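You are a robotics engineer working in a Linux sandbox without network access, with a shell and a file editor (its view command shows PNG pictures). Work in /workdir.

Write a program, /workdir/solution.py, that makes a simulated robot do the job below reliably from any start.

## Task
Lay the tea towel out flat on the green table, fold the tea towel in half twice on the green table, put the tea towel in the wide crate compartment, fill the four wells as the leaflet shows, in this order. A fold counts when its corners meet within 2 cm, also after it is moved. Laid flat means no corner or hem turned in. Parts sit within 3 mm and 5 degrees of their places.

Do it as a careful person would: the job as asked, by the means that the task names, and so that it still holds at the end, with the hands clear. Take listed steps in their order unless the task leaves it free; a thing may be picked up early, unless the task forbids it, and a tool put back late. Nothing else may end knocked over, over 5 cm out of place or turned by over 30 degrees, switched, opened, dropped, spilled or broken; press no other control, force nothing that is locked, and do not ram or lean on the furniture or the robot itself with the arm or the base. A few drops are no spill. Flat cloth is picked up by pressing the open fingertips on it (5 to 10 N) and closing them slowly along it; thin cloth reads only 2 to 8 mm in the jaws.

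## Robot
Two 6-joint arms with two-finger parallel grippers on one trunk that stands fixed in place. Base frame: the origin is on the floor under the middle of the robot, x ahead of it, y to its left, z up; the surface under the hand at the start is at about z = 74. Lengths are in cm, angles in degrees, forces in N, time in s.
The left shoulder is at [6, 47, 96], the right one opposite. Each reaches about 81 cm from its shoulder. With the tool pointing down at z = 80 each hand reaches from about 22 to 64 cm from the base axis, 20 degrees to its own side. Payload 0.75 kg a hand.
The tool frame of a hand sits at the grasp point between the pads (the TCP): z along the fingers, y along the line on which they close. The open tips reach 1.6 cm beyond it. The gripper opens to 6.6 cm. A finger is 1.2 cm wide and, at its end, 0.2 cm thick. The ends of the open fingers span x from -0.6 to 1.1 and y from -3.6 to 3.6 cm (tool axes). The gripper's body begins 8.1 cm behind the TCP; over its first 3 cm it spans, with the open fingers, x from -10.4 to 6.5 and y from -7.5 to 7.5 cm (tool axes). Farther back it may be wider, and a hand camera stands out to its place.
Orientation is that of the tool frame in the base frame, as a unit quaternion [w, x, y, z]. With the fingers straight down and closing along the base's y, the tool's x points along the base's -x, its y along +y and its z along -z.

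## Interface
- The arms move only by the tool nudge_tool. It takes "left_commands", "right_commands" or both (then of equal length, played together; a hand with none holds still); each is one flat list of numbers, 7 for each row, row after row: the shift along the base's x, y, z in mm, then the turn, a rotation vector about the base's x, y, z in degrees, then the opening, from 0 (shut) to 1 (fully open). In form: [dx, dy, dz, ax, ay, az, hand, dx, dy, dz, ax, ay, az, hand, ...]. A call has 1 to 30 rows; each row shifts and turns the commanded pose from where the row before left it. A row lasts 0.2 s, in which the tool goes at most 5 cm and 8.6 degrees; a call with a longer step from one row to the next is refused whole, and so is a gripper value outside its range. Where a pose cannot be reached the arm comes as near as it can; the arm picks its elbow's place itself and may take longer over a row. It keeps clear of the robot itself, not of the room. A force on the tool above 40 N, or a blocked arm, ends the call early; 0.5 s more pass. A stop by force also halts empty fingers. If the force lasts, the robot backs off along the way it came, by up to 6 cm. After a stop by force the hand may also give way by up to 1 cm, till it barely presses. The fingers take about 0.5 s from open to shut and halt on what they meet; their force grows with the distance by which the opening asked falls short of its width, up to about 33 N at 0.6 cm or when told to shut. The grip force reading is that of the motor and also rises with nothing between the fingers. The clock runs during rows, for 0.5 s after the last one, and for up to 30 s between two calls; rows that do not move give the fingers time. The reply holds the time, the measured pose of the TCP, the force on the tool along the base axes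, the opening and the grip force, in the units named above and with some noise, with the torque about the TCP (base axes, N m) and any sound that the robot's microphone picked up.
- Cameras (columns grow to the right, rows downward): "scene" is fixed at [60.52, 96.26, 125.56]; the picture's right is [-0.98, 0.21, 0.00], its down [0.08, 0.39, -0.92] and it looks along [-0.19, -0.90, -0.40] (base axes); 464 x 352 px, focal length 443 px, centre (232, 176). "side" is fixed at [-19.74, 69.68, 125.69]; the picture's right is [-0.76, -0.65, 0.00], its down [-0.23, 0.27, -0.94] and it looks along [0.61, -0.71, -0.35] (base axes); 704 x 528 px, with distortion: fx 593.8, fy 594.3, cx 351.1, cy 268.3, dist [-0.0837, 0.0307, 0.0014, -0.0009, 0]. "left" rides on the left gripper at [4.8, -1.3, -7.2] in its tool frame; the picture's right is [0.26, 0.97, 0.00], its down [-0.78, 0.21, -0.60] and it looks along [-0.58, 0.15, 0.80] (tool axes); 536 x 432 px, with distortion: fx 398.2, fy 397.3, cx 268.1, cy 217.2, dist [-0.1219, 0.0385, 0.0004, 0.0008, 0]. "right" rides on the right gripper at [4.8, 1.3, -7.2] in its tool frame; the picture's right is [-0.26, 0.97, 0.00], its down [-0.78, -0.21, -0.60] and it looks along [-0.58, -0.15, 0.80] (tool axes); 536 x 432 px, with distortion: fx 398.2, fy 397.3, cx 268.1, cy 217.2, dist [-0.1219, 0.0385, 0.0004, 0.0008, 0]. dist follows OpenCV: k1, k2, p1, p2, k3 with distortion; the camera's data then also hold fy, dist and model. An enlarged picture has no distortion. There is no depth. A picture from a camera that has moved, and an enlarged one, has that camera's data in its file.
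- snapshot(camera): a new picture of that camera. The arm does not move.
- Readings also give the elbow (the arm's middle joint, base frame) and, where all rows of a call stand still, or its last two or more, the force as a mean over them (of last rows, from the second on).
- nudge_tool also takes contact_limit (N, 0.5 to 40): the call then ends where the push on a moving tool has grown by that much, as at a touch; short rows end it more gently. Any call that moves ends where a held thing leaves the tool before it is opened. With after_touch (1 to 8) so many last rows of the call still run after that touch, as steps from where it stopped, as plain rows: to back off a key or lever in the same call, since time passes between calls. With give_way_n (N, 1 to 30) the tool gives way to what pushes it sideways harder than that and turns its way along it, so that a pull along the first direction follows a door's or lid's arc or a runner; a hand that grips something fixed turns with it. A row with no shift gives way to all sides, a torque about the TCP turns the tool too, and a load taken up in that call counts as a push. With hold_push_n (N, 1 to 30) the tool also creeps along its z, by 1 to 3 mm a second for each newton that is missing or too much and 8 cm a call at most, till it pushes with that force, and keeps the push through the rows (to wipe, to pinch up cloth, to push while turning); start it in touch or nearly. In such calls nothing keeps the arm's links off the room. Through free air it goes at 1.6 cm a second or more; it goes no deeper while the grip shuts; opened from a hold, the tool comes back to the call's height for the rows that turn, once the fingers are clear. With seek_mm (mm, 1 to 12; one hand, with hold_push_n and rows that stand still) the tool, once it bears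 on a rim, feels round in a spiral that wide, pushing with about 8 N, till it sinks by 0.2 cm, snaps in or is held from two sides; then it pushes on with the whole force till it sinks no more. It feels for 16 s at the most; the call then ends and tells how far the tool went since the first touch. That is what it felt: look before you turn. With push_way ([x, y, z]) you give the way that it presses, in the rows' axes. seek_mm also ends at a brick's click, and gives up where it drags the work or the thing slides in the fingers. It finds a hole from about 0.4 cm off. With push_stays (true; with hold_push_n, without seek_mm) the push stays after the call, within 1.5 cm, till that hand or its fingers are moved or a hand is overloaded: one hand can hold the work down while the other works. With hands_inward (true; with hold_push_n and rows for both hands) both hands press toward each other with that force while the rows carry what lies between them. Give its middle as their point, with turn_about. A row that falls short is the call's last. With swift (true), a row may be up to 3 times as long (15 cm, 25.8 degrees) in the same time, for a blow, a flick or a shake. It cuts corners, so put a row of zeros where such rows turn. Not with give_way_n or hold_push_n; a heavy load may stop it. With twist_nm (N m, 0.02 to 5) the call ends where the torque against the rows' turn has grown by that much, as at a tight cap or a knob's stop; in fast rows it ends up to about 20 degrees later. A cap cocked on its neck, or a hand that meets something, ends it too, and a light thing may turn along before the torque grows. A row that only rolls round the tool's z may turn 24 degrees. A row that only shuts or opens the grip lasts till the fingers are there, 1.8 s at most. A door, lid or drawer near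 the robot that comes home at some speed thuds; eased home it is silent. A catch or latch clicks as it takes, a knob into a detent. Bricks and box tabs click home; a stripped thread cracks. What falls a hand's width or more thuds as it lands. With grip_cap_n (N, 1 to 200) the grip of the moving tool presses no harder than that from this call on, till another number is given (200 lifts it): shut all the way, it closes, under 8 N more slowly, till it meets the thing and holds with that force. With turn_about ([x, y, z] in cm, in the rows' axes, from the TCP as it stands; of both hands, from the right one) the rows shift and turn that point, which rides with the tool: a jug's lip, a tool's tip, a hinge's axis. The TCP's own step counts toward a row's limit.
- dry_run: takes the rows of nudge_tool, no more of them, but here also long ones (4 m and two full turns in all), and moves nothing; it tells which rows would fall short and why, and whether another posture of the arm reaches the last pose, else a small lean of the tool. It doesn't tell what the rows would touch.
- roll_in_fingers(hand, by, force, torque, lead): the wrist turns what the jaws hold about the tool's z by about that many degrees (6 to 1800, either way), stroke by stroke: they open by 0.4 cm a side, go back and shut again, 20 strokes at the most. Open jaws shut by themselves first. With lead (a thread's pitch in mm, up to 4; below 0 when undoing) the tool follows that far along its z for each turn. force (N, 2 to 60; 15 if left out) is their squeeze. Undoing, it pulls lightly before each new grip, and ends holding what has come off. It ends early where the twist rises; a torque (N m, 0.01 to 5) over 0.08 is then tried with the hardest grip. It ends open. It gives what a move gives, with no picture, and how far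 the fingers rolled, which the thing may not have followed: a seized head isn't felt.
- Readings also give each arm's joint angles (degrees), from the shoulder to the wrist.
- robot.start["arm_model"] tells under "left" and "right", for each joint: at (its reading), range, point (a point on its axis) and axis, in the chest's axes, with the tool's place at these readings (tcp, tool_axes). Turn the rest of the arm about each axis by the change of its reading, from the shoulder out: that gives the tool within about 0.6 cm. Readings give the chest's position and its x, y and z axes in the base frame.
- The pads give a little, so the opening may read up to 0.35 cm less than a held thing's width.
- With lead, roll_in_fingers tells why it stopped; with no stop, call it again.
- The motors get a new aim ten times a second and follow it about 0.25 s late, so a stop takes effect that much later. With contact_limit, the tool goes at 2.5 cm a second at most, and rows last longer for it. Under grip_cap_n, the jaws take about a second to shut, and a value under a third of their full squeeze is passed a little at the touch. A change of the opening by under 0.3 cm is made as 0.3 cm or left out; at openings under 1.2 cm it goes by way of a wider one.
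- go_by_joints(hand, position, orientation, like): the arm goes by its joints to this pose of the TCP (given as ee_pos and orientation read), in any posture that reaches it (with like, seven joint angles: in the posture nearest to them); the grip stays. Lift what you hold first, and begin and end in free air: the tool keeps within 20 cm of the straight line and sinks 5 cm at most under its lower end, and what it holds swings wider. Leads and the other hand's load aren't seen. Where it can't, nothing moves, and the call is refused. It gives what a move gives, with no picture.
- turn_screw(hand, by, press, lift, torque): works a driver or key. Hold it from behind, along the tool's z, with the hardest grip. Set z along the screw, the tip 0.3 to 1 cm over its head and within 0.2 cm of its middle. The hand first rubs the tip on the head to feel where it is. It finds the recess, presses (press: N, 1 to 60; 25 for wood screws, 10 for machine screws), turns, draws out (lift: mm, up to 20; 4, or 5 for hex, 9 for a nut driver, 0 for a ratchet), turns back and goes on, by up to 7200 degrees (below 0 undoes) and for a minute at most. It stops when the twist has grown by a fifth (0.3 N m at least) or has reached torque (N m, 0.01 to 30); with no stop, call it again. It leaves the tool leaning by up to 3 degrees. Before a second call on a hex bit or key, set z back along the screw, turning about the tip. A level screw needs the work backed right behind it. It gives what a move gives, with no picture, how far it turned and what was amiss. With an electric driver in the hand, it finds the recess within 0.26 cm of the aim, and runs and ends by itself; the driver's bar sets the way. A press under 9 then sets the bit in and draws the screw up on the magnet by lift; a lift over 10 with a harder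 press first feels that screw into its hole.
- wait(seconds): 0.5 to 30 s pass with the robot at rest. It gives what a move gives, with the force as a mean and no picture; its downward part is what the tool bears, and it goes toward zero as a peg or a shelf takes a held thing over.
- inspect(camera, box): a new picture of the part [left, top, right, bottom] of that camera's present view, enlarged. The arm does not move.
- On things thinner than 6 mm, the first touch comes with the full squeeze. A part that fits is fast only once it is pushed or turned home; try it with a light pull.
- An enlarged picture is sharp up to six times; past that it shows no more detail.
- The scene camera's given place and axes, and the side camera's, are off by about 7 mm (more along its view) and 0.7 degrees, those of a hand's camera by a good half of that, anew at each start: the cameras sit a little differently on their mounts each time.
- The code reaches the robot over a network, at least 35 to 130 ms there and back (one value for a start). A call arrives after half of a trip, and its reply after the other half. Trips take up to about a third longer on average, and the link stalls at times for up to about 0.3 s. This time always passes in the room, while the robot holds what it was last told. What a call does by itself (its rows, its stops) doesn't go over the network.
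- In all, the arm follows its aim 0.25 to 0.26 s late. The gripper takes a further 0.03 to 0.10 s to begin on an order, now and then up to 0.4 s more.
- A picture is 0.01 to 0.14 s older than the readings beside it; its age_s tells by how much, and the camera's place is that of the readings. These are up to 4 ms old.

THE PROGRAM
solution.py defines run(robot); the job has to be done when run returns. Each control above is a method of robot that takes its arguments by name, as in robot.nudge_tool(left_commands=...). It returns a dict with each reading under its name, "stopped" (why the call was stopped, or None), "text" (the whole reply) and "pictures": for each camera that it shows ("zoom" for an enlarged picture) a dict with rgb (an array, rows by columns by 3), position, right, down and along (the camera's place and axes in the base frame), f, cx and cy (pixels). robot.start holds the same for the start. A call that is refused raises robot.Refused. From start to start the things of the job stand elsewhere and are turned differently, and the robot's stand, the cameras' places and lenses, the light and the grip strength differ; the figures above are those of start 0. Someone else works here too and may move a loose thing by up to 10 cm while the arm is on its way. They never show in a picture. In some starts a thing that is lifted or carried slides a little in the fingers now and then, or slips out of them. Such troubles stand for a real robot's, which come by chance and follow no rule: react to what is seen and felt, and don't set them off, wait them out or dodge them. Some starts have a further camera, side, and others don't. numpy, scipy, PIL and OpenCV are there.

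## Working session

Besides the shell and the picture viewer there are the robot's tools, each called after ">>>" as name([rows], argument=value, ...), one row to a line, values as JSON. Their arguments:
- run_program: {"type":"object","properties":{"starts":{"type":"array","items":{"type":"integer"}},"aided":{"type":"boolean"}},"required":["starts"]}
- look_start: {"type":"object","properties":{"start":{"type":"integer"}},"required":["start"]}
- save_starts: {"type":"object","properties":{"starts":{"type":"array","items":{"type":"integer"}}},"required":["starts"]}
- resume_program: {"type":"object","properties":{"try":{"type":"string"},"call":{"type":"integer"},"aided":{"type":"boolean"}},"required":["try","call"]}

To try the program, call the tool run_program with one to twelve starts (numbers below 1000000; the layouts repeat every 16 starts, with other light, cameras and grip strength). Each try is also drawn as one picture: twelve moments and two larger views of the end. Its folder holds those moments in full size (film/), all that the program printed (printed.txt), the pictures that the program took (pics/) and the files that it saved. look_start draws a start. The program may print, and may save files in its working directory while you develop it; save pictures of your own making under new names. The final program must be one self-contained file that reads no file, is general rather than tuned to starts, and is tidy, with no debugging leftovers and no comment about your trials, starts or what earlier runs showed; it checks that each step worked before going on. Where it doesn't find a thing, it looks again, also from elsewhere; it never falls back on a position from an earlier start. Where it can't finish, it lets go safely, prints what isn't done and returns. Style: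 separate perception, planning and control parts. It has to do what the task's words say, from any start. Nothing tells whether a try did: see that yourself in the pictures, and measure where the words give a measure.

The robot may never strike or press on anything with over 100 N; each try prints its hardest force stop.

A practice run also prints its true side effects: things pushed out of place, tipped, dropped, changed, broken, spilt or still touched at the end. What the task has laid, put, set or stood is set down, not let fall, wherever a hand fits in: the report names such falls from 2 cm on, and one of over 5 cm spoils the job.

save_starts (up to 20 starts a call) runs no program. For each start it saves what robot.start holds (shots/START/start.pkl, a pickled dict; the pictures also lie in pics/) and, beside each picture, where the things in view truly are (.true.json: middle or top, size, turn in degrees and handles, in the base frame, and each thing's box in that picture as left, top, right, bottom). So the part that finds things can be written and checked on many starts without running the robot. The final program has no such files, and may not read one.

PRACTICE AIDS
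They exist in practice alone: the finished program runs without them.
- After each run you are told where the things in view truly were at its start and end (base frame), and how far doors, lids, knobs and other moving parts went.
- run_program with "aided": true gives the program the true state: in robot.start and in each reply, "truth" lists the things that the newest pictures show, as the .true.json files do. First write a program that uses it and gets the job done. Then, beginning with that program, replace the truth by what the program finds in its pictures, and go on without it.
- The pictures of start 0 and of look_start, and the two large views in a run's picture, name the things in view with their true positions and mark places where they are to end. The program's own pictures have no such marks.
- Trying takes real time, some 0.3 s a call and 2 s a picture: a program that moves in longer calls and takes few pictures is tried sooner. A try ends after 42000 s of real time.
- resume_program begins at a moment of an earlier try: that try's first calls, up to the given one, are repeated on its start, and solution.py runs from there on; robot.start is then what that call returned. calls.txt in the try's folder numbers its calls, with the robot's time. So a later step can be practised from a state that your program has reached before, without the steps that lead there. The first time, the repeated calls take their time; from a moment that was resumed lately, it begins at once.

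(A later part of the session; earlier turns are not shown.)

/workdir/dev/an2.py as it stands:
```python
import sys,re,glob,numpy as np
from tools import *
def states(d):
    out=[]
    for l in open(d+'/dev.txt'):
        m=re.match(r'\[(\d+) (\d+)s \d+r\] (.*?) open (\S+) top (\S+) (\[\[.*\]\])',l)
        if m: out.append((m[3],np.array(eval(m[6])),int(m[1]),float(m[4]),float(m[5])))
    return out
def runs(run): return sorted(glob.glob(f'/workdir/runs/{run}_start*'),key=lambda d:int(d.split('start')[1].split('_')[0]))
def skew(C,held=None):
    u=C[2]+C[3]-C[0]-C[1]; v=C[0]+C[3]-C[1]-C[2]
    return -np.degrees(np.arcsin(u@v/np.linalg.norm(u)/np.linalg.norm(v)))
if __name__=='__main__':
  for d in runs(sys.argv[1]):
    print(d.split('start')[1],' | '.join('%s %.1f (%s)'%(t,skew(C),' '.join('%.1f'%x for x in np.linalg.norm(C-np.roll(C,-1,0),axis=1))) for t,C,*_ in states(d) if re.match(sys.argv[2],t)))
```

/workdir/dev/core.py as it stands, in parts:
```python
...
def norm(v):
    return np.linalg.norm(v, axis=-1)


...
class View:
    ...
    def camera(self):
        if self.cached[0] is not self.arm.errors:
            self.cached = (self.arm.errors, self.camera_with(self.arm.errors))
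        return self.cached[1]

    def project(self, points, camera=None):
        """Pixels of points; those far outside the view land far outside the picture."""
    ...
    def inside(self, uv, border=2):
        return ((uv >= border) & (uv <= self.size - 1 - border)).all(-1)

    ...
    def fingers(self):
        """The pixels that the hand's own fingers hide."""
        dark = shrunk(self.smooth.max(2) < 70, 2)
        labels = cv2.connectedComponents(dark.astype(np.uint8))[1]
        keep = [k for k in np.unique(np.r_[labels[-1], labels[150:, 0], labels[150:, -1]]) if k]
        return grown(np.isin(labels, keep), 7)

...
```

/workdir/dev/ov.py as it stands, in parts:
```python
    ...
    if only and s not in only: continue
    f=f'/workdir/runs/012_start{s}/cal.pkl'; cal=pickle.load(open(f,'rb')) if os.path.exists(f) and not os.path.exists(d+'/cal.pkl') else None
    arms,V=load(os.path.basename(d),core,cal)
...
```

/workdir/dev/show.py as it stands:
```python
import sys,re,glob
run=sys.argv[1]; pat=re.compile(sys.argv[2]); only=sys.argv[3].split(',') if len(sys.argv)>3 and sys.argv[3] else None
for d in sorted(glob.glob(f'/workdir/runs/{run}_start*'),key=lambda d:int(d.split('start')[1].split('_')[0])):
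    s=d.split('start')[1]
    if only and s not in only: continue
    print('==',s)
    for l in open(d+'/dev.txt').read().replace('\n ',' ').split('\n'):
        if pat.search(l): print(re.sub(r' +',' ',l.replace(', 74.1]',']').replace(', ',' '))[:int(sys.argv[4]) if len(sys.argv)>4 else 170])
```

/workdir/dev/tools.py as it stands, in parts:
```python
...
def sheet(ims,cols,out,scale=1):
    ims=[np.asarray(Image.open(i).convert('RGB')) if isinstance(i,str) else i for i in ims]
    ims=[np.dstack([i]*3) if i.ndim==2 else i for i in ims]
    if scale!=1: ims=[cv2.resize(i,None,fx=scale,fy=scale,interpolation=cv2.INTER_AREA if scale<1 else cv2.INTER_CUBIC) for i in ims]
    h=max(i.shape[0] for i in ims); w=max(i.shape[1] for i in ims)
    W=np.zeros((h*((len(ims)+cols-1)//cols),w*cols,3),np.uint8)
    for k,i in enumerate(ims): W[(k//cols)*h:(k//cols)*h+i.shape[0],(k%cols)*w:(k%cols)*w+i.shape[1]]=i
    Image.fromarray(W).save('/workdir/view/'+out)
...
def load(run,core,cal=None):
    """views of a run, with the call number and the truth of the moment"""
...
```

>>> run_program(starts=[3,5,19,21,35,37,51,53,67,69,83,85], aided=true)

```text
start 3: the program ran to its end; ended at 251 s after 181 calls; force stops 0; side effects: none; picture: runs/019_start3/film.png
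truly, at the start (base frame, cm): tea towel middle [43.0, 4.9, 75.8], its own corners [[34.0, 12.2, 74.1], [42.1, 11.3, 74.1], [55.5, 14.3, 74.1], [46.7, -12.0, 74.1]], 29% lying open; green table top [55.0, -4.0, 74.0], turned 90.0 degrees; wide crate compartment top [42.0, -30.5, 74.5], turned -90.0 degrees; candle tin middle [43.8, 35.1, 76.8], turned 0.0 degrees; wax melt bar middle [58.6, 25.3, 77.7], turned -157.0 degrees; blue matchbox middle [29.1, 26.2, 76.8], turned 148.0 degrees; small oil bottle middle [48.1, 42.6, 77.8], turned -111.0 degrees; gift crate middle [42.0, -34.0, 75.8], turned -90.0 degrees
truly, at the end (base frame, cm): tea towel middle [40.5, -20.3, 75.8], its own corners [[48.1, -9.0, 74.3], [47.5, -8.3, 74.1], [47.1, -23.7, 75.1], [46.2, -25.0, 74.6]], 30% lying open; green table top [55.0, -4.0, 74.0], turned 90.0 degrees; wide crate compartment top [42.0, -30.5, 74.5], turned -90.0 degrees; candle tin middle [59.5, 49.6, 76.8], turned 21.0 degrees; wax melt bar middle [68.2, 33.8, 77.7], turned 167.0 degrees; blue matchbox middle [68.7, 41.8, 76.8], turned 175.0 degrees; small oil bottle middle [66.9, 49.6, 77.8], turned -102.0 degrees; gift crate middle [42.0, -34.0, 75.8], turned -90.0 degrees; leaflet middle [74.0, -25.0, 87.3], turned -84.0 degrees

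start 5: the program ran to its end; ended at 135 s after 90 calls; force stops 0; side effects: none; picture: runs/019_start5/film.png
truly, at the start (base frame, cm): tea towel middle [46.6, 11.8, 75.9], its own corners [[38.0, 18.8, 74.1], [46.6, 19.0, 74.1], [59.8, 20.1, 76.7], [50.5, -5.8, 74.1]], 28% lying open; green table top [54.9, -4.0, 74.0], turned 90.0 degrees; wide crate compartment top [42.0, -30.5, 74.5], turned -90.0 degrees; candle tin middle [59.0, 48.4, 76.8], turned -82.0 degrees; wax melt bar middle [28.0, 35.3, 77.7], turned -161.0 degrees; blue matchbox middle [40.6, 21.9, 76.8], turned -156.0 degrees; small oil bottle middle [34.4, 40.6, 77.8], turned -174.0 degrees
truly, at the end (base frame, cm): tea towel middle [41.1, 13.6, 74.3], its own corners [[34.1, -9.5, 74.1], [33.7, -9.0, 74.2], [34.7, 36.3, 76.1], [37.8, 34.1, 74.1]], 50% lying open; green table top [54.9, -4.0, 74.0], turned 90.0 degrees; wide crate compartment top [42.0, -30.5, 74.5], turned -90.0 degrees; candle tin middle [59.0, 48.4, 76.8], turned -82.0 degrees; wax melt bar middle [68.2, 42.3, 77.7], turned 174.0 degrees; blue matchbox middle [68.2, 34.2, 76.8], turned 168.0 degrees; small oil bottle middle [68.0, 50.4, 77.8], turned -157.0 degrees; gift crate middle [42.0, -34.0, 75.8], turned -90.0 degrees

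start 19: the program ran to its end; ended at 235 s after 167 calls; force stops 0; side effects: none; picture: runs/019_start19/film.png
truly, at the start (base frame, cm): tea towel middle [43.0, 4.9, 75.8], its own corners [[34.0, 12.1, 74.1], [42.1, 11.3, 74.1], [55.5, 14.3, 74.1], [46.7, -12.0, 74.1]], 29% lying open; green table top [54.9, -4.0, 74.0], turned 90.0 degrees; wide crate compartment top [42.0, -30.5, 74.5], turned -90.0 degrees; candle tin middle [43.8, 35.1, 76.8], turned 0.0 degrees; wax melt bar middle [58.6, 25.2, 77.7], turned -157.0 degrees; blue matchbox middle [29.1, 26.2, 76.8], turned 148.0 degrees; small oil bottle middle [48.1, 42.6, 77.8], turned -111.0 degrees; gift crate middle [42.0, -34.0, 75.8], turned -90.0 degrees
truly, at the end (base frame, cm): tea towel middle [41.9, -30.3, 75.0], its own corners [[52.4, -36.6, 74.6], [52.1, -37.3, 74.6], [53.1, -37.4, 74.6], [53.1, -37.2, 74.9]], 25% lying open; green table top [54.9, -4.0, 74.0], turned 90.0 degrees; wide crate compartment top [42.0, -30.5, 74.5], turned -90.0 degrees; candle tin middle [59.3, 49.7, 76.8], turned 21.0 degrees; wax melt bar middle [68.2, 34.0, 77.7], turned 168.0 degrees; blue matchbox middle [68.5, 41.7, 76.8], turned 175.0 degrees; small oil bottle middle [67.1, 49.7, 77.8], turned -101.0 degrees; gift crate middle [42.0, -34.0, 75.8], turned -90.0 degrees; leaflet middle [74.0, -25.1, 87.3], turned -84.0 degrees

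start 21: the program ran to its end; ended at 154 s after 96 calls; force stops 0; side effects: none; picture: runs/019_start21/film.png
truly, at the start (base frame, cm): tea towel middle [46.6, 11.8, 75.9], its own corners [[38.0, 18.8, 74.1], [46.6, 19.0, 74.1], [59.8, 20.1, 76.7], [50.5, -5.8, 74.1]], 28% lying open; green table top [54.9, -4.0, 74.0], turned 90.0 degrees; wide crate compartment top [42.0, -30.5, 74.5], turned -90.0 degrees; candle tin middle [59.0, 48.4, 76.8], turned -82.0 degrees; wax melt bar middle [28.0, 35.3, 77.7], turned -161.0 degrees; blue matchbox middle [40.6, 21.9, 76.8], turned -156.0 degrees; small oil bottle middle [34.4, 40.6, 77.8], turned -174.0 degrees; gift crate middle [42.0, -34.0, 75.8], turned -90.0 degrees
truly, at the end (base frame, cm): tea towel middle [36.0, 13.7, 74.2], its own corners [[44.0, -9.3, 74.2], [43.0, -8.2, 74.1], [40.5, 36.6, 74.1], [43.7, 35.9, 74.3]], 52% lying open; green table top [54.9, -4.0, 74.0], turned 90.0 degrees; wide crate compartment top [42.0, -30.5, 74.5], turned -90.0 degrees; candle tin middle [59.0, 48.4, 76.8], turned -82.0 degrees; wax melt bar middle [68.3, 42.1, 77.7], turned 174.0 degrees; blue matchbox middle [67.9, 34.4, 76.8], turned 169.0 degrees; small oil bottle middle [68.1, 50.2, 77.8], turned -158.0 degrees; gift crate middle [42.0, -34.0, 75.8], turned -90.0 degrees

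start 35: the program ran to its end; ended at 236 s after 170 calls; force stops 0; side effects: none; picture: runs/019_start35/film.png
truly, at the start (base frame, cm): tea towel middle [43.0, 4.9, 75.8], its own corners [[34.0, 12.1, 74.1], [42.1, 11.3, 74.1], [55.5, 14.3, 74.1], [46.7, -12.0, 74.1]], 29% lying open; green table top [54.9, -4.0, 74.0], turned 90.0 degrees; wide crate compartment top [42.0, -30.5, 74.5], turned -90.0 degrees; candle tin middle [43.8, 35.1, 76.8], turned 0.0 degrees; wax melt bar middle [58.6, 25.2, 77.7], turned -157.0 degrees; blue matchbox middle [29.1, 26.2, 76.8], turned 148.0 degrees; small oil bottle middle [48.1, 42.6, 77.8], turned -111.0 degrees; gift crate middle [42.0, -34.0, 75.8], turned -90.0 degrees
truly, at the end (base frame, cm): tea towel middle [39.9, -30.6, 75.5], its own corners [[49.1, -22.2, 74.6], [34.8, -24.8, 75.8], [52.7, -24.1, 74.6], [51.0, -22.0, 74.7]], 25% lying open; green table top [54.9, -4.0, 74.0], turned 90.0 degrees; wide crate compartment top [42.0, -30.5, 74.5], turned -90.0 degrees; candle tin middle [59.2, 49.8, 76.8], turned 21.0 degrees; wax melt bar middle [68.3, 33.8, 77.7], turned 168.0 degrees; blue matchbox middle [68.5, 41.8, 76.8], turned 176.0 degrees; small oil bottle middle [67.2, 49.5, 77.8], turned -101.0 degrees; gift crate middle [42.0, -34.0, 75.8], turned -90.0 degrees; leaflet middle [74.0, -25.1, 87.3], turned -84.0 degrees

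start 37: the program ran to its end; ended at 109 s after 65 calls; force stops 0; side effects: none; picture: runs/019_start37/film.png
truly, at the start (base frame, cm): tea towel middle [46.5, 11.8, 75.9], its own corners [[38.0, 18.8, 74.1], [46.6, 19.0, 74.1], [59.7, 20.2, 76.7], [50.5, -5.7, 74.1]], 28% lying open; green table top [55.0, -4.0, 74.0], turned 90.0 degrees; wide crate compartment top [42.0, -30.5, 74.5], turned -90.0 degrees; candle tin middle [59.0, 48.4, 76.8], turned -82.0 degrees; wax melt bar middle [28.0, 35.3, 77.7], turned -161.0 degrees; blue matchbox middle [40.5, 21.9, 76.8], turned -156.0 degrees; small oil bottle middle [34.4, 40.6, 77.8], turned -174.0 degrees
truly, at the end (base frame, cm): tea towel middle [42.1, 12.9, 74.1], its own corners [[56.7, -10.6, 74.1], [25.8, -7.8, 74.1], [27.0, 35.2, 74.9], [58.0, 34.4, 74.2]], 97% lying open; green table top [55.0, -4.0, 74.0], turned 90.0 degrees; wide crate compartment top [42.0, -30.5, 74.5], turned -90.0 degrees; candle tin middle [59.0, 48.4, 76.8], turned -82.0 degrees; wax melt bar middle [68.0, 42.6, 77.7], turned 176.0 degrees; blue matchbox middle [68.0, 34.4, 76.8], turned 169.0 degrees; small oil bottle middle [68.0, 50.5, 77.8], turned -157.0 degrees; gift crate middle [42.0, -34.0, 75.8], turned -90.0 degrees
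^^^^^^^^^^^^^^^^^^^^^^^^^^^
  File "solution.py", line 820, in hem_pinch
    if not opts: raise Failure('no hem pinch %s %s'%(h,spot))
                 ^^^^^^^^^^^^^^^^^^^^^^^^^^^^^^^^^^^^^^^^^^^^
<run_path>.Failure: no hem pinch right [29.06 -5.69]

start 51: the program ran to its end; ended at 174 s after 120 calls; force stops 0; side effects: none; picture: runs/019_start51/film.png
truly, at the start (base frame, cm): tea towel middle [43.0, 4.9, 75.8], its own corners [[34.0, 12.1, 74.1], [42.1, 11.3, 74.1], [55.5, 14.3, 74.1], [46.7, -12.0, 74.1]], 29% lying open; green table top [54.9, -4.0, 74.0], turned 90.0 degrees; wide crate compartment top [42.0, -30.5, 74.5], turned -90.0 degrees; candle tin middle [43.8, 35.1, 76.8], turned 0.0 degrees; wax melt bar middle [58.6, 25.2, 77.7], turned -157.0 degrees; blue matchbox middle [29.1, 26.2, 76.8], turned 148.0 degrees; small oil bottle middle [48.1, 42.6, 77.8], turned -111.0 degrees; gift crate middle [42.0, -34.0, 75.8], turned -90.0 degrees
truly, at the end (base frame, cm): tea towel middle [40.5, 31.4, 74.3], its own corners [[37.3, 7.5, 74.2], [36.4, 8.1, 74.2], [29.9, 52.6, 74.1], [30.8, 52.7, 74.1]], 51% lying open; green table top [54.9, -4.0, 74.0], turned 90.0 degrees; wide crate compartment top [42.0, -30.5, 74.5], turned -90.0 degrees; candle tin middle [59.2, 49.6, 76.8], turned 21.0 degrees; wax melt bar middle [68.6, 33.7, 77.7], turned 169.0 degrees; blue matchbox middle [68.4, 41.6, 76.8], turned 174.0 degrees; small oil bottle middle [66.8, 49.6, 77.8], turned -102.0 degrees; gift crate middle [42.0, -34.0, 75.8], turned -90.0 degrees
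 robot.say('FOLD2 CALL',robot.n); transfer(g,u,side,3.6)
  File "solution.py", line 987, in fold2E
    if not g.holds_cloth(h): raise Failure('no edge grip')
                             ^^^^^^^^^^^^^^^^^^^^^^^^^^^^^
<run_path>.Failure: no edge grip

start 53: the program ran to its end; ended at 131 s after 90 calls; force stops 0; side effects: none; picture: runs/019_start53/film.png
truly, at the start (base frame, cm): tea towel middle [46.6, 11.8, 75.9], its own corners [[38.0, 18.8, 74.1], [46.6, 19.0, 74.1], [59.8, 20.1, 76.7], [50.5, -5.8, 74.1]], 28% lying open; green table top [54.9, -4.0, 74.0], turned 90.0 degrees; wide crate compartment top [42.0, -30.5, 74.5], turned -90.0 degrees; candle tin middle [59.0, 48.4, 76.8], turned -82.0 degrees; wax melt bar middle [28.0, 35.3, 77.7], turned -161.0 degrees; blue matchbox middle [40.6, 21.9, 76.8], turned -156.0 degrees; small oil bottle middle [34.4, 40.6, 77.8], turned -174.0 degrees
truly, at the end (base frame, cm): tea towel middle [36.6, 13.5, 74.2], its own corners [[43.9, -10.1, 74.1], [43.1, -8.3, 74.1], [41.3, 36.9, 74.1], [45.4, 35.4, 74.1]], 54% lying open; green table top [54.9, -4.0, 74.0], turned 90.0 degrees; wide crate compartment top [42.0, -30.5, 74.5], turned -90.0 degrees; candle tin middle [59.0, 48.4, 76.8], turned -82.0 degrees; wax melt bar middle [68.1, 42.3, 77.7], turned 175.0 degrees; blue matchbox middle [68.0, 34.5, 76.8], turned 170.0 degrees; small oil bottle middle [68.0, 50.4, 77.8], turned -156.0 degrees; gift crate middle [42.0, -34.0, 75.8], turned -90.0 degrees

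start 67: the program ran to its end; ended at 244 s after 168 calls; force stops 0; side effects: none; picture: runs/019_start67/film.png
truly, at the start (base frame, cm): tea towel middle [43.0, 4.9, 75.8], its own corners [[34.0, 12.1, 74.1], [42.1, 11.3, 74.1], [55.5, 14.3, 74.1], [46.7, -12.0, 74.1]], 29% lying open; green table top [54.9, -4.0, 74.0], turned 90.0 degrees; wide crate compartment top [42.0, -30.5, 74.5], turned -90.0 degrees; candle tin middle [43.8, 35.1, 76.8], turned 0.0 degrees; wax melt bar middle [58.6, 25.2, 77.7], turned -157.0 degrees; blue matchbox middle [29.1, 26.2, 76.8], turned 148.0 degrees; small oil bottle middle [48.1, 42.6, 77.8], turned -111.0 degrees
truly, at the end (base frame, cm): tea towel middle [41.2, -31.5, 75.7], its own corners [[49.7, -23.2, 74.6], [39.2, -38.0, 74.6], [52.8, -23.7, 74.7], [52.7, -22.9, 74.6]], 24% lying open; green table top [54.9, -4.0, 74.0], turned 90.0 degrees; wide crate compartment top [42.0, -30.5, 74.5], turned -90.0 degrees; candle tin middle [59.4, 49.7, 76.8], turned 21.0 degrees; wax melt bar middle [68.1, 34.0, 77.7], turned 168.0 degrees; blue matchbox middle [68.6, 41.7, 76.8], turned 175.0 degrees; small oil bottle middle [66.9, 49.8, 77.8], turned -102.0 degrees; gift crate middle [42.0, -34.0, 75.8], turned -90.0 degrees; leaflet middle [74.0, -25.1, 87.3], turned -84.0 degrees

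start 69: the program ran to its end; ended at 149 s after 101 calls; force stops 0; side effects: none; picture: runs/019_start69/film.png
truly, at the start (base frame, cm): tea towel middle [46.6, 11.8, 75.9], its own corners [[38.0, 18.8, 74.1], [46.6, 19.0, 74.1], [59.8, 20.1, 76.7], [50.5, -5.8, 74.1]], 28% lying open; green table top [54.9, -4.0, 74.0], turned 90.0 degrees; wide crate compartment top [42.0, -30.5, 74.5], turned -90.0 degrees; candle tin middle [59.0, 48.4, 76.8], turned -82.0 degrees; wax melt bar middle [28.0, 35.3, 77.7], turned -161.0 degrees; blue matchbox middle [40.6, 21.9, 76.8], turned -156.0 degrees; small oil bottle middle [34.4, 40.6, 77.8], turned -174.0 degrees; gift crate middle [42.0, -34.0, 75.8], turned -90.0 degrees
truly, at the end (base frame, cm): tea towel middle [41.1, 13.1, 74.3], its own corners [[34.5, -10.4, 74.1], [33.8, -8.8, 74.1], [36.0, 36.6, 74.6], [32.7, 35.1, 74.5]], 51% lying open; green table top [54.9, -4.0, 74.0], turned 90.0 degrees; wide crate compartment top [42.0, -30.5, 74.5], turned -90.0 degrees; candle tin middle [59.0, 48.4, 76.8], turned -82.0 degrees; wax melt bar middle [68.3, 42.4, 77.7], turned 174.0 degrees; blue matchbox middle [68.1, 34.3, 76.8], turned 169.0 degrees; small oil bottle middle [68.3, 50.5, 77.8], turned -155.0 degrees; gift crate middle [42.0, -34.0, 75.8], turned -90.0 degrees

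start 83: the program ran to its end; ended at 234 s after 169 calls; force stops 0; side effects: none; picture: runs/019_start83/film.png
truly, at the start (base frame, cm): tea towel middle [43.0, 4.9, 75.8], its own corners [[34.0, 12.2, 74.1], [42.1, 11.3, 74.1], [55.5, 14.3, 74.1], [46.7, -12.0, 74.1]], 29% lying open; green table top [55.0, -4.0, 74.0], turned 90.0 degrees; wide crate compartment top [42.0, -30.5, 74.5], turned -90.0 degrees; candle tin middle [43.8, 35.1, 76.8], turned 0.0 degrees; wax melt bar middle [58.6, 25.3, 77.7], turned -157.0 degrees; blue matchbox middle [29.1, 26.2, 76.8], turned 148.0 degrees; small oil bottle middle [48.1, 42.6, 77.8], turned -111.0 degrees; gift crate middle [42.0, -34.0, 75.8], turned -90.0 degrees
truly, at the end (base frame, cm): tea towel middle [42.3, -30.5, 75.0], its own corners [[53.2, -35.7, 74.6], [52.7, -37.4, 74.6], [53.4, -37.8, 74.8], [52.9, -37.7, 74.9]], 26% lying open; green table top [55.0, -4.0, 74.0], turned 90.0 degrees; wide crate compartment top [42.0, -30.5, 74.5], turned -90.0 degrees; candle tin middle [59.2, 49.5, 76.8], turned 21.0 degrees; wax melt bar middle [68.4, 33.8, 77.7], turned 168.0 degrees; blue matchbox middle [68.3, 41.8, 76.8], turned 175.0 degrees; small oil bottle middle [66.8, 49.5, 77.8], turned -102.0 degrees; gift crate middle [42.0, -34.0, 75.8], turned -90.0 degrees; leaflet middle [74.0, -25.0, 87.3], turned -84.0 degrees

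start 85: the program ran to its end; ended at 151 s after 98 calls; force stops 0; side effects: none; picture: runs/019_start85/film.png
truly, at the start (base frame, cm): tea towel middle [46.6, 11.8, 75.9], its own corners [[38.0, 18.8, 74.1], [46.6, 19.0, 74.1], [59.8, 20.1, 76.7], [50.5, -5.8, 74.1]], 28% lying open; green table top [54.9, -4.0, 74.0], turned 90.0 degrees; wide crate compartment top [42.0, -30.5, 74.5], turned -90.0 degrees; candle tin middle [59.0, 48.4, 76.8], turned -82.0 degrees; wax melt bar middle [28.0, 35.3, 77.7], turned -161.0 degrees; blue matchbox middle [40.6, 21.9, 76.8], turned -156.0 degrees; small oil bottle middle [34.4, 40.6, 77.8], turned -174.0 degrees; gift crate middle [42.0, -34.0, 75.8], turned -90.0 degrees
truly, at the end (base frame, cm): tea towel middle [36.2, 13.3, 74.2], its own corners [[43.6, -10.3, 74.1], [43.0, -8.5, 74.1], [41.5, 36.5, 74.1], [45.2, 35.0, 74.3]], 54% lying open; green table top [54.9, -4.0, 74.0], turned 90.0 degrees; wide crate compartment top [42.0, -30.5, 74.5], turned -90.0 degrees; candle tin middle [59.0, 48.4, 76.8], turned -82.0 degrees; wax melt bar middle [68.2, 42.8, 77.7], turned 176.0 degrees; blue matchbox middle [68.0, 34.5, 76.8], turned 168.0 degrees; small oil bottle middle [68.0, 50.6, 77.8], turned -157.0 degrees; gift crate middle [42.0, -34.0, 75.8], turned -90.0 degrees
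```

```bash
cd /workdir/dev; python3 show.py 019 'GAP[12s3]|variant|AGAIN|TRY' '' 150 | cut -d']' -f2- | awk '/^==/{printf "\n%s ",$2;next}{ if($0~/GAP1/){sub(/.*GAP1/,"G1");printf "%s ",$0} else if($0~/variant/){sub(/.*variant/,"");printf "%s\n   ",$0} else if($0~/TRY/){gsub(/[^0-9. (]/,"");printf "T%s:",$1; for(i=2;i<=NF;i++) if($i~/^\(/) printf "%s",$i; printf " "} else {printf "%s=%s ",$1,$NF}}'; echo;  python3 an2.py 019 'lay$'; B=7 python3 ov.py 019 'lay$' '' 22,64,-16,40 .15 5; cp ../view/a.png ../view/b.png; python3 ov.py 019 'FOLD1' '' 24,54,-16,42 .11 3
```

```text
3  {'d': -1 'w': 3.4 's': 1.8 'speed': 10 'side': 7.4}
   T0:(0.0(0.0 T1:(0.18(0.24 T0:(0.22 T0:(0.2(0.16 G1 [0.2 0.8] [-0.8 0.4] GAP2=1.82 GAPs=1.81 T0:(0.28 GAP3=16.75 
5  {'d': 1 'w': 3.4 's': 1.8 'speed': 10 'side': 6.0}
   T0:(0.18(0.22 T0:(1.1 T0:(0.2(0.2 G1 [-3.1 2.2] [-0.4 0.5] 
19  {'d': 1 'w': 5.2 's': 2.6 'speed': 10 'side': 7.4}
   T0:(0.17(0.23 T0:(0.23 T0:(0.21(0.23 G1 [-0.8 -0.3] [-0.4 0.6] GAP2=1.12 GAPs=1.12 T0:(1.05 GAP3=1.06 
21  {'d': -1 'w': 5.2 's': 2.6 'speed': 10 'side': 6.0}
   T0:(0.17(0.22 T0:(0.24 T0:(0.24(0.24 G1 [-3.2 0.7] [-1. 1.1] 
35  {'d': -1 'w': 3.4 's': 3.4 'speed': 10 'side': 7.4}
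   T0:(0.16(0.24 T0:(0.24 T0:(0.16(0.24 G1 [-1.6 0.4] [-0.6 0.9] GAP2=2.12 GAPs=2.12 T0:(0.32 GAP3=17.91 
37  {'d': 1 'w': 3.4 's': 3.4 'speed': 10 'side': 6.0}
   T0:(0.14(0.2 T0:(0.23 AGAIN=AGAIN Traceback=robot.sa 
51  {'d': 1 'w': 5.2 's': 1.8 'speed': 16 'side': 7.4}
   T0:(0.18(0.22 T0:(0.26 T0:(0.21(0.22 G1 [-1. 0.] [-0.8 0.7] 
53  {'d': -1 'w': 5.2 's': 1.8 'speed': 16 'side': 6.0}
   T0:(0.18(0.22 T0:(0.22 T0:(0.25(0.25 G1 [-4.1 1.5] [-0.8 1.8] 
67  {'d': -1 'w': 3.4 's': 2.6 'speed': 16 'side': 7.4}
   T0:(0.17(0.24 T0:(0.22 T0:(0.19(0.14 G1 [-0.8 0.4] [-1.2 0.5] GAP2=2.02 GAPs=2.02 T0:(0.48 GAP3=20.25 
69  {'d': 1 'w': 3.4 's': 2.6 'speed': 16 'side': 6.0}
   T0:(0.18(0.18 T0:(0.22 T0:(0.0(0.22 T1:(0.22 G1 [3.3 1.5] [-0.7 1.6] 
83  {'d': 1 'w': 5.2 's': 3.4 'speed': 16 'side': 7.4}
   T0:(0.16(0.23 T0:(0.23 T0:(0.2(0.23 G1 [-0.8 0. ] [-0.9 0.9] GAP2=1.44 GAPs=1.5 T0:(0.62 GAP3=2.11 
85  {'d': -1 'w': 5.2 's': 3.4 'speed': 16 'side': 6.0}
   T0:(0.14(0.22 T0:(0.19 T0:(0.22(0.24 G1 [-3.7 1.5] [-0.6 1.8] 
3 lay 2.1 (30.3 44.7 31.4 45.3)
5 lay 0.8 (31.3 44.9 31.3 45.3)
19 lay 0.4 (30.1 43.3 31.1 45.4)
21 lay 1.5 (30.3 43.8 30.8 45.3)
35 lay 0.9 (30.1 43.7 31.3 45.4)
37 lay 1.7 (31.0 43.0 31.0 45.0)
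51 lay 0.3 (30.7 43.2 31.1 45.2)
53 lay 1.8 (31.0 43.1 31.3 45.4)
67 lay 0.9 (30.1 43.5 31.2 45.2)
69 lay 0.9 (31.0 45.0 31.3 45.2)
83 lay 1.3 (29.7 43.5 31.1 45.1)
85 lay 1.1 (30.9 44.7 31.5 45.2)
```

View /workdir/view/b.png

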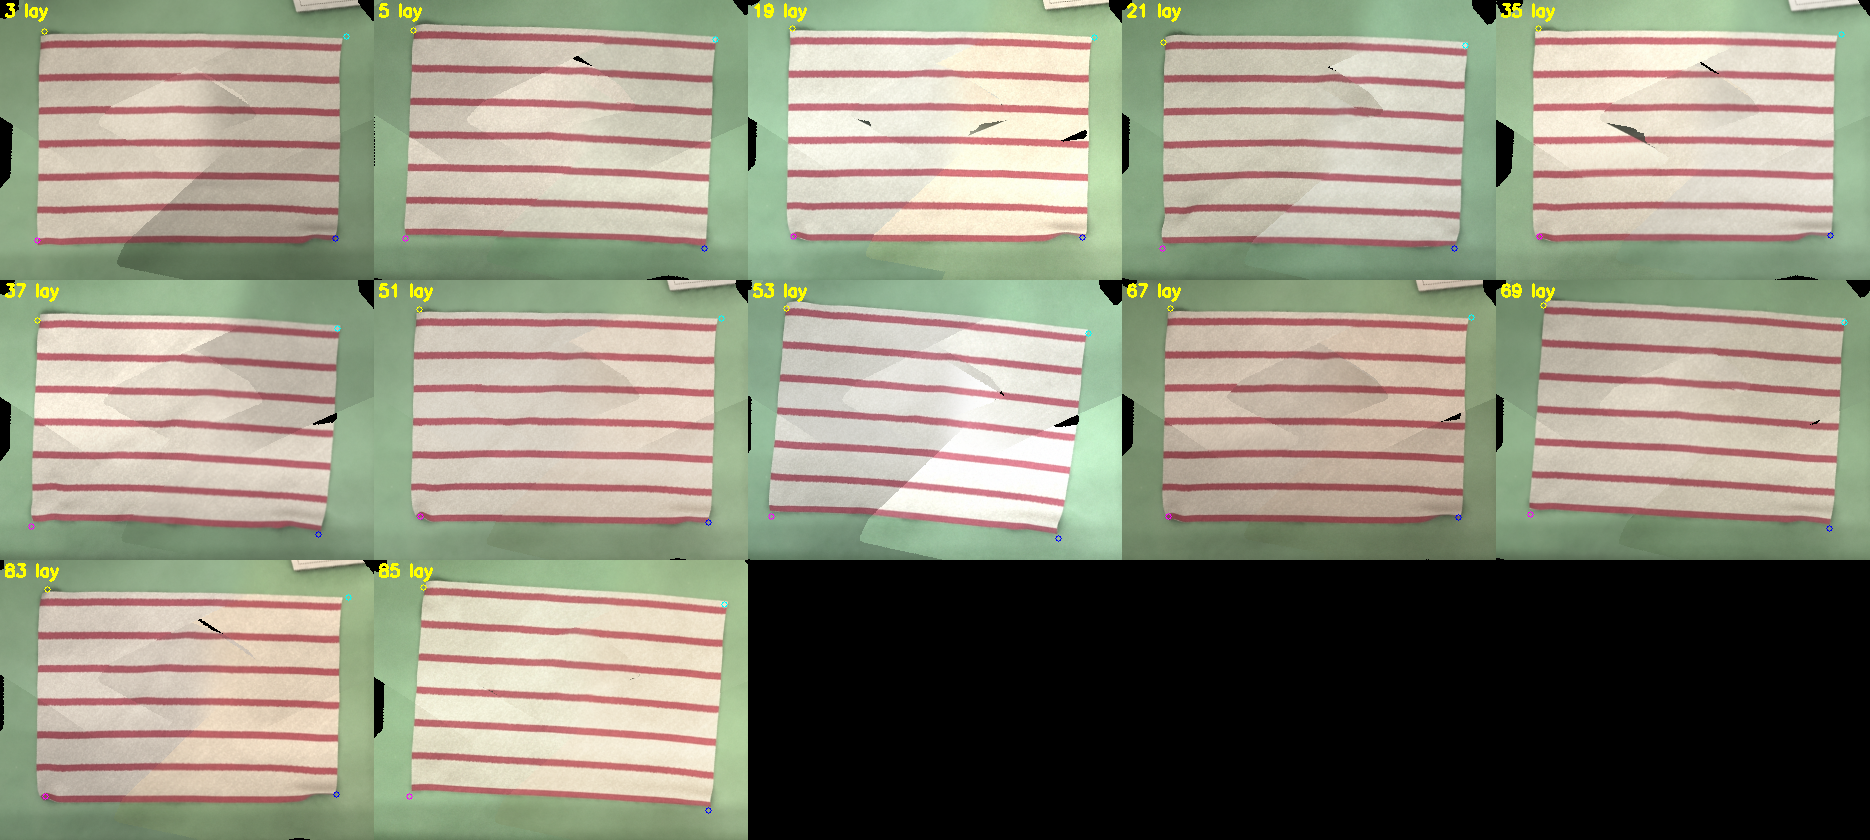

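View /workdir/view/a.png

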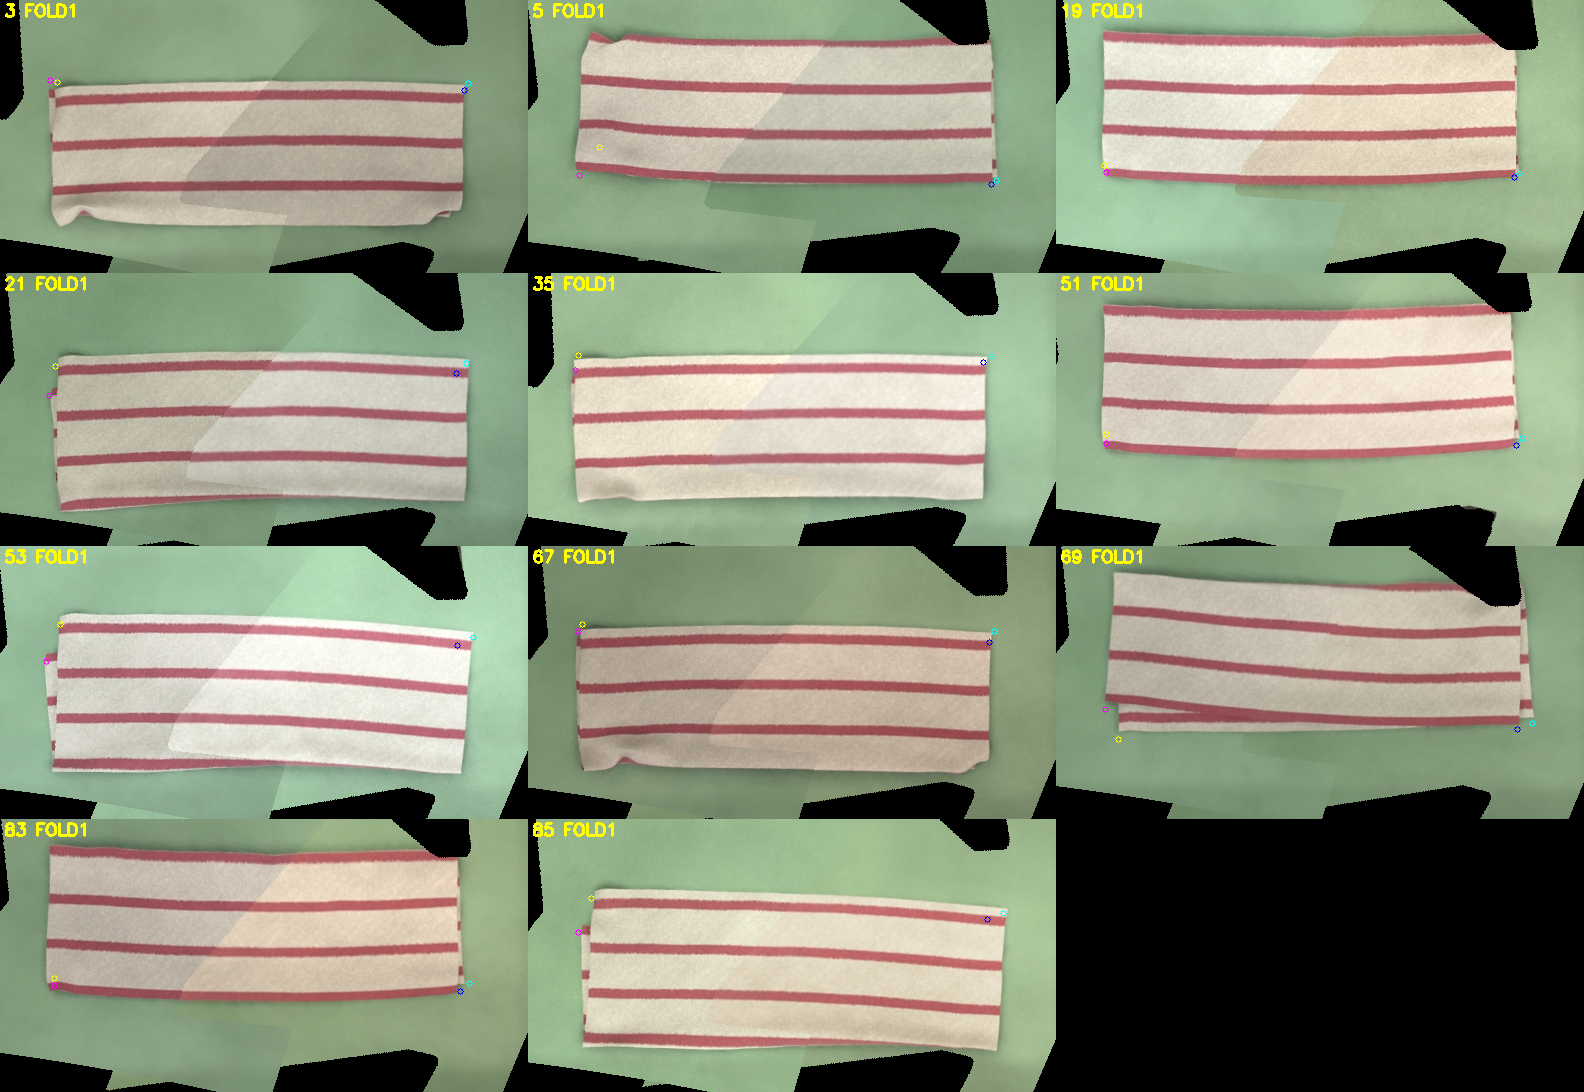

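```bash
cd /workdir/dev; cat crop.py sh.py; python3 show.py 019 'lay open|laid open' '' 150 | paste - - - | cut -c1-260; cat > cc.py <<'EOF'
# corner close-ups: cc.py run tag-regex starts corner-indices [half px] [back]
import sys,re,os
from an2 import *
import core
run=sys.argv[1]; only=sys.argv[3].split(',') if sys.argv[3] else None; idx=list(map(int,sys.argv[4].split(','))); H=int(sys.argv[5]) if len(sys.argv)>5 else 45; B=int(sys.argv[6]) if len(sys.argv)>6 else 7
ims=[]
for d in runs(run):
    s=d.split('start')[1]
    if only and s not in only: continue
    f=f'/workdir/runs/012_start{s}/cal.pkl'; cal=pickle.load(open(f,'rb')) if os.path.exists(f) and not os.path.exists(d+'/cal.pkl') else None
    arms,V=load(os.path.basename(d),core,cal)
    for t,C,n,*_ in states(d):
        if not re.match(sys.argv[2],t): continue
        for i in idx:
            W=[v for v in V if n-B<=v.n<=n and v.inside(v.project(C[i]),10) and not v.fingers[tuple(v.project(C[i]).astype(int)[::-1])]]
            if not W: ims.append(np.zeros((10,10,3),np.uint8)); continue
            v=min(W,key=lambda v:np.linalg.norm(v.camera.p-C[i])); u=v.project(C[i])
            im=cv2.resize(cv2.getRectSubPix(v.rgb,(2*H,2*H),tuple(u.astype(float))),(240,240),interpolation=cv2.INTER_CUBIC)
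            cv2.putText(im,f'{s} {t} c{i} z{C[i,2]}',(3,14),0,.45,(0,0,255),1); ims.append(im)
sheet(ims,8,'a.png')
EOF
python3 cc.py 019 'lay$' '' 2,1
```

```text
import sys
from tools import *
# usage: crop.py out cols scale run:call:x0,y0,x1,y1 ...
ims=[]; logs={}
for a in sys.argv[4:]:
    p=a.split(':'); run=p[0]
    if run not in logs: logs[run]=pickle.load(open(f'/workdir/runs/{run}/log.pkl','rb'))
    n,kw,r=logs[run][int(p[1])]; im=np.ascontiguousarray(list(r['pictures'].values())[0]['rgb'])
    if len(p)>2: x0,y0,x1,y1=map(int,p[2].split(',')); im=im[y0:y1,x0:x1]
    k=float(sys.argv[3])/im.shape[1]; im=cv2.resize(im,None,fx=k,fy=k,interpolation=cv2.INTER_CUBIC); cv2.putText(im,run[9:]+':'+p[1],(5,25),0,.8,(255,255,0),2); ims.append(im)
sheet(ims,int(sys.argv[2]),sys.argv[1])
import sys
from tools import *
run=sys.argv[1]; L=pickle.load(open(f'/workdir/runs/{run}/log.pkl','rb')); cams=sys.argv[2].split(','); a,b=int(sys.argv[3]),int(sys.argv[4])
ims=[]
for i,(n,kw,r) in enumerate(L):
    if n=='snapshot' and kw['camera'] in cams and a<=i<=b:
        im=np.ascontiguousarray(r['pictures'][kw['camera']]['rgb']).copy(); cv2.putText(im,f'{i} {kw["camera"][0]}',(5,25),0,.9,(255,255,0),2); ims.append(im)
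print(len(ims)); sheet(ims,int(sys.argv[5]),sys.argv[7] if len(sys.argv)>7 else 'a.png',float(sys.argv[6]))
== 3	[74 119s 725r] laid open 0.97 top 77.3 [[58.5 -11.9] [30.1 -10.0 75.7] [30.9 32.9 77.3] [59.3 33.4 74.3]]	[83 129s 765r] lay open 0.99 top 75.3 [[58.5 -11.9] [28.2 -10.3] [27.9 34.4] [59.3 33.4 74.3]]
== 5	[55 96s 581r] laid open 0.96 top 78.0 [[58.1 -11.1] [28.8 -9.3 77.2] [29.4 32.5 78.0] [59.7 34.2 74.2]]	[64 107s 621r] lay open 0.99 top 75.0 [[58.1 -11.2] [26.8 -9.6 74.6] [28.2 35.3] [59.5 34.1 74.2]]
== 19	[62 103s 648r] laid open 0.95 top 76.6 [[58.4 -12.0] [30.0 -10.1 75.3] [30.1 32.1 75.1] [59.7 33.5 74.8]]	[71 114s 687r] lay open 0.98 top 75.6 [[58.4 -12.0] [28.4 -10.2 74.3] [28.6 33.1] [59.7 33.4 74.7]]
== 21	[61 115s 661r] laid open 0.93 top 77.8 [[57.1 -11.3] [29.1 -9.3 75.4] [29.6 32.4 77.8] [57.6 34.1 74.3]]	[70 126s 701r] lay open 0.97 top 75.1 [[57.1 -11.5] [26.8 -9.8] [26.8 34.0 74.6] [57.6 33.8 74.3]]
== 35	[64 106s 681r] laid open 0.97 top 76.8 [[58.8 -11.8] [30.4 -10.2 75.5] [30.2 32.2 74.8] [59.8 33.6 74.6]]	[73 116s 717r] lay open 0.98 top 75.4 [[58.8 -11.8] [28.7 -10.2 74.2] [28.5 33.5] [59.8 33.6 74.6]]
== 37	[56 98s 571r] laid open 0.9 top 77.9 [[57.3 -10.8] [28.1 -9.4 75.5] [30.0 32.9 77.9] [57.8 34.4 74.2]]	[65 109s 623r] lay open 0.97 top 75.1 [[56.7 -10.6] [25.8 -7.8] [27.0 35.2 74.9] [58.0 34.4 74.2]]
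== 51	[64 107s 672r] laid open 0.97 top 76.9 [[58.3 -12.1] [29.8 -10.1 75.6] [30.2 32.2 75.4] [59.6 33.1 74.2]]	[73 117s 708r] lay open 0.99 top 75.5 [[58.3 -12.1] [27.7 -10.2 74.3] [28.5 33.0 74.2] [59.6 33.1 74.2]]
== 53	[55 95s 605r] laid open 0.94 top 77.5 [[57.1 -11.1] [28.1 -9.3 75.4] [31.3 32.4 77.5] [58.9 33.8]]	[64 105s 643r] lay open 0.97 top 75.2 [[56.0 -11.0] [25.3 -6.5 74.4] [28.5 36.5 74.8] [59.7 34.2]]
== 67	[64 112s 695r] laid open 0.97 top 77.0 [[58.4 -12.5] [29.1 -10.3 75.2] [30.4 31.9 75.6] [59.8 32.8 74.2]]	[73 123s 734r] lay open 0.98 top 75.7 [[58.4 -12.4] [28.4 -10.5 74.3] [28.6 33.0] [59.8 32.8 74.2]]
== 69	[56 97s 585r] laid open 0.96 top 77.5 [[57.6 -12.2] [28.5 -10.0 75.5] [30.4 33.7 77.5] [60.1 32.9]]	[65 107s 623r] lay open 0.99 top 75.1 [[57.6 -12.2] [26.7 -10.0 74.3] [28.9 34.9 75.0] [60.1 32.9]]
== 83	[63 105s 663r] laid open 0.98 top 76.7 [[58.5 -12.4] [30.0 -10.2 75.4] [30.4 32.1 74.7] [59.9 32.8]]	[72 115s 703r] lay open 0.99 top 75.7 [[58.4 -12.2] [28.8 -10.4 74.3] [28.5 33.1] [59.6 32.9]]
== 85	[62 110s 612r] laid open 0.95 top 77.7 [[57.1 -12.4] [28.3 -9.6 76.4] [30.0 33.1 77.7] [60.0 32.7 74.4]]	[71 120s 649r] lay open 0.99 top 75.1 [[57.3 -12.5] [26.5 -10.1] [28.5 34.6 74.5] [59.9 32.6 74.3]]
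```

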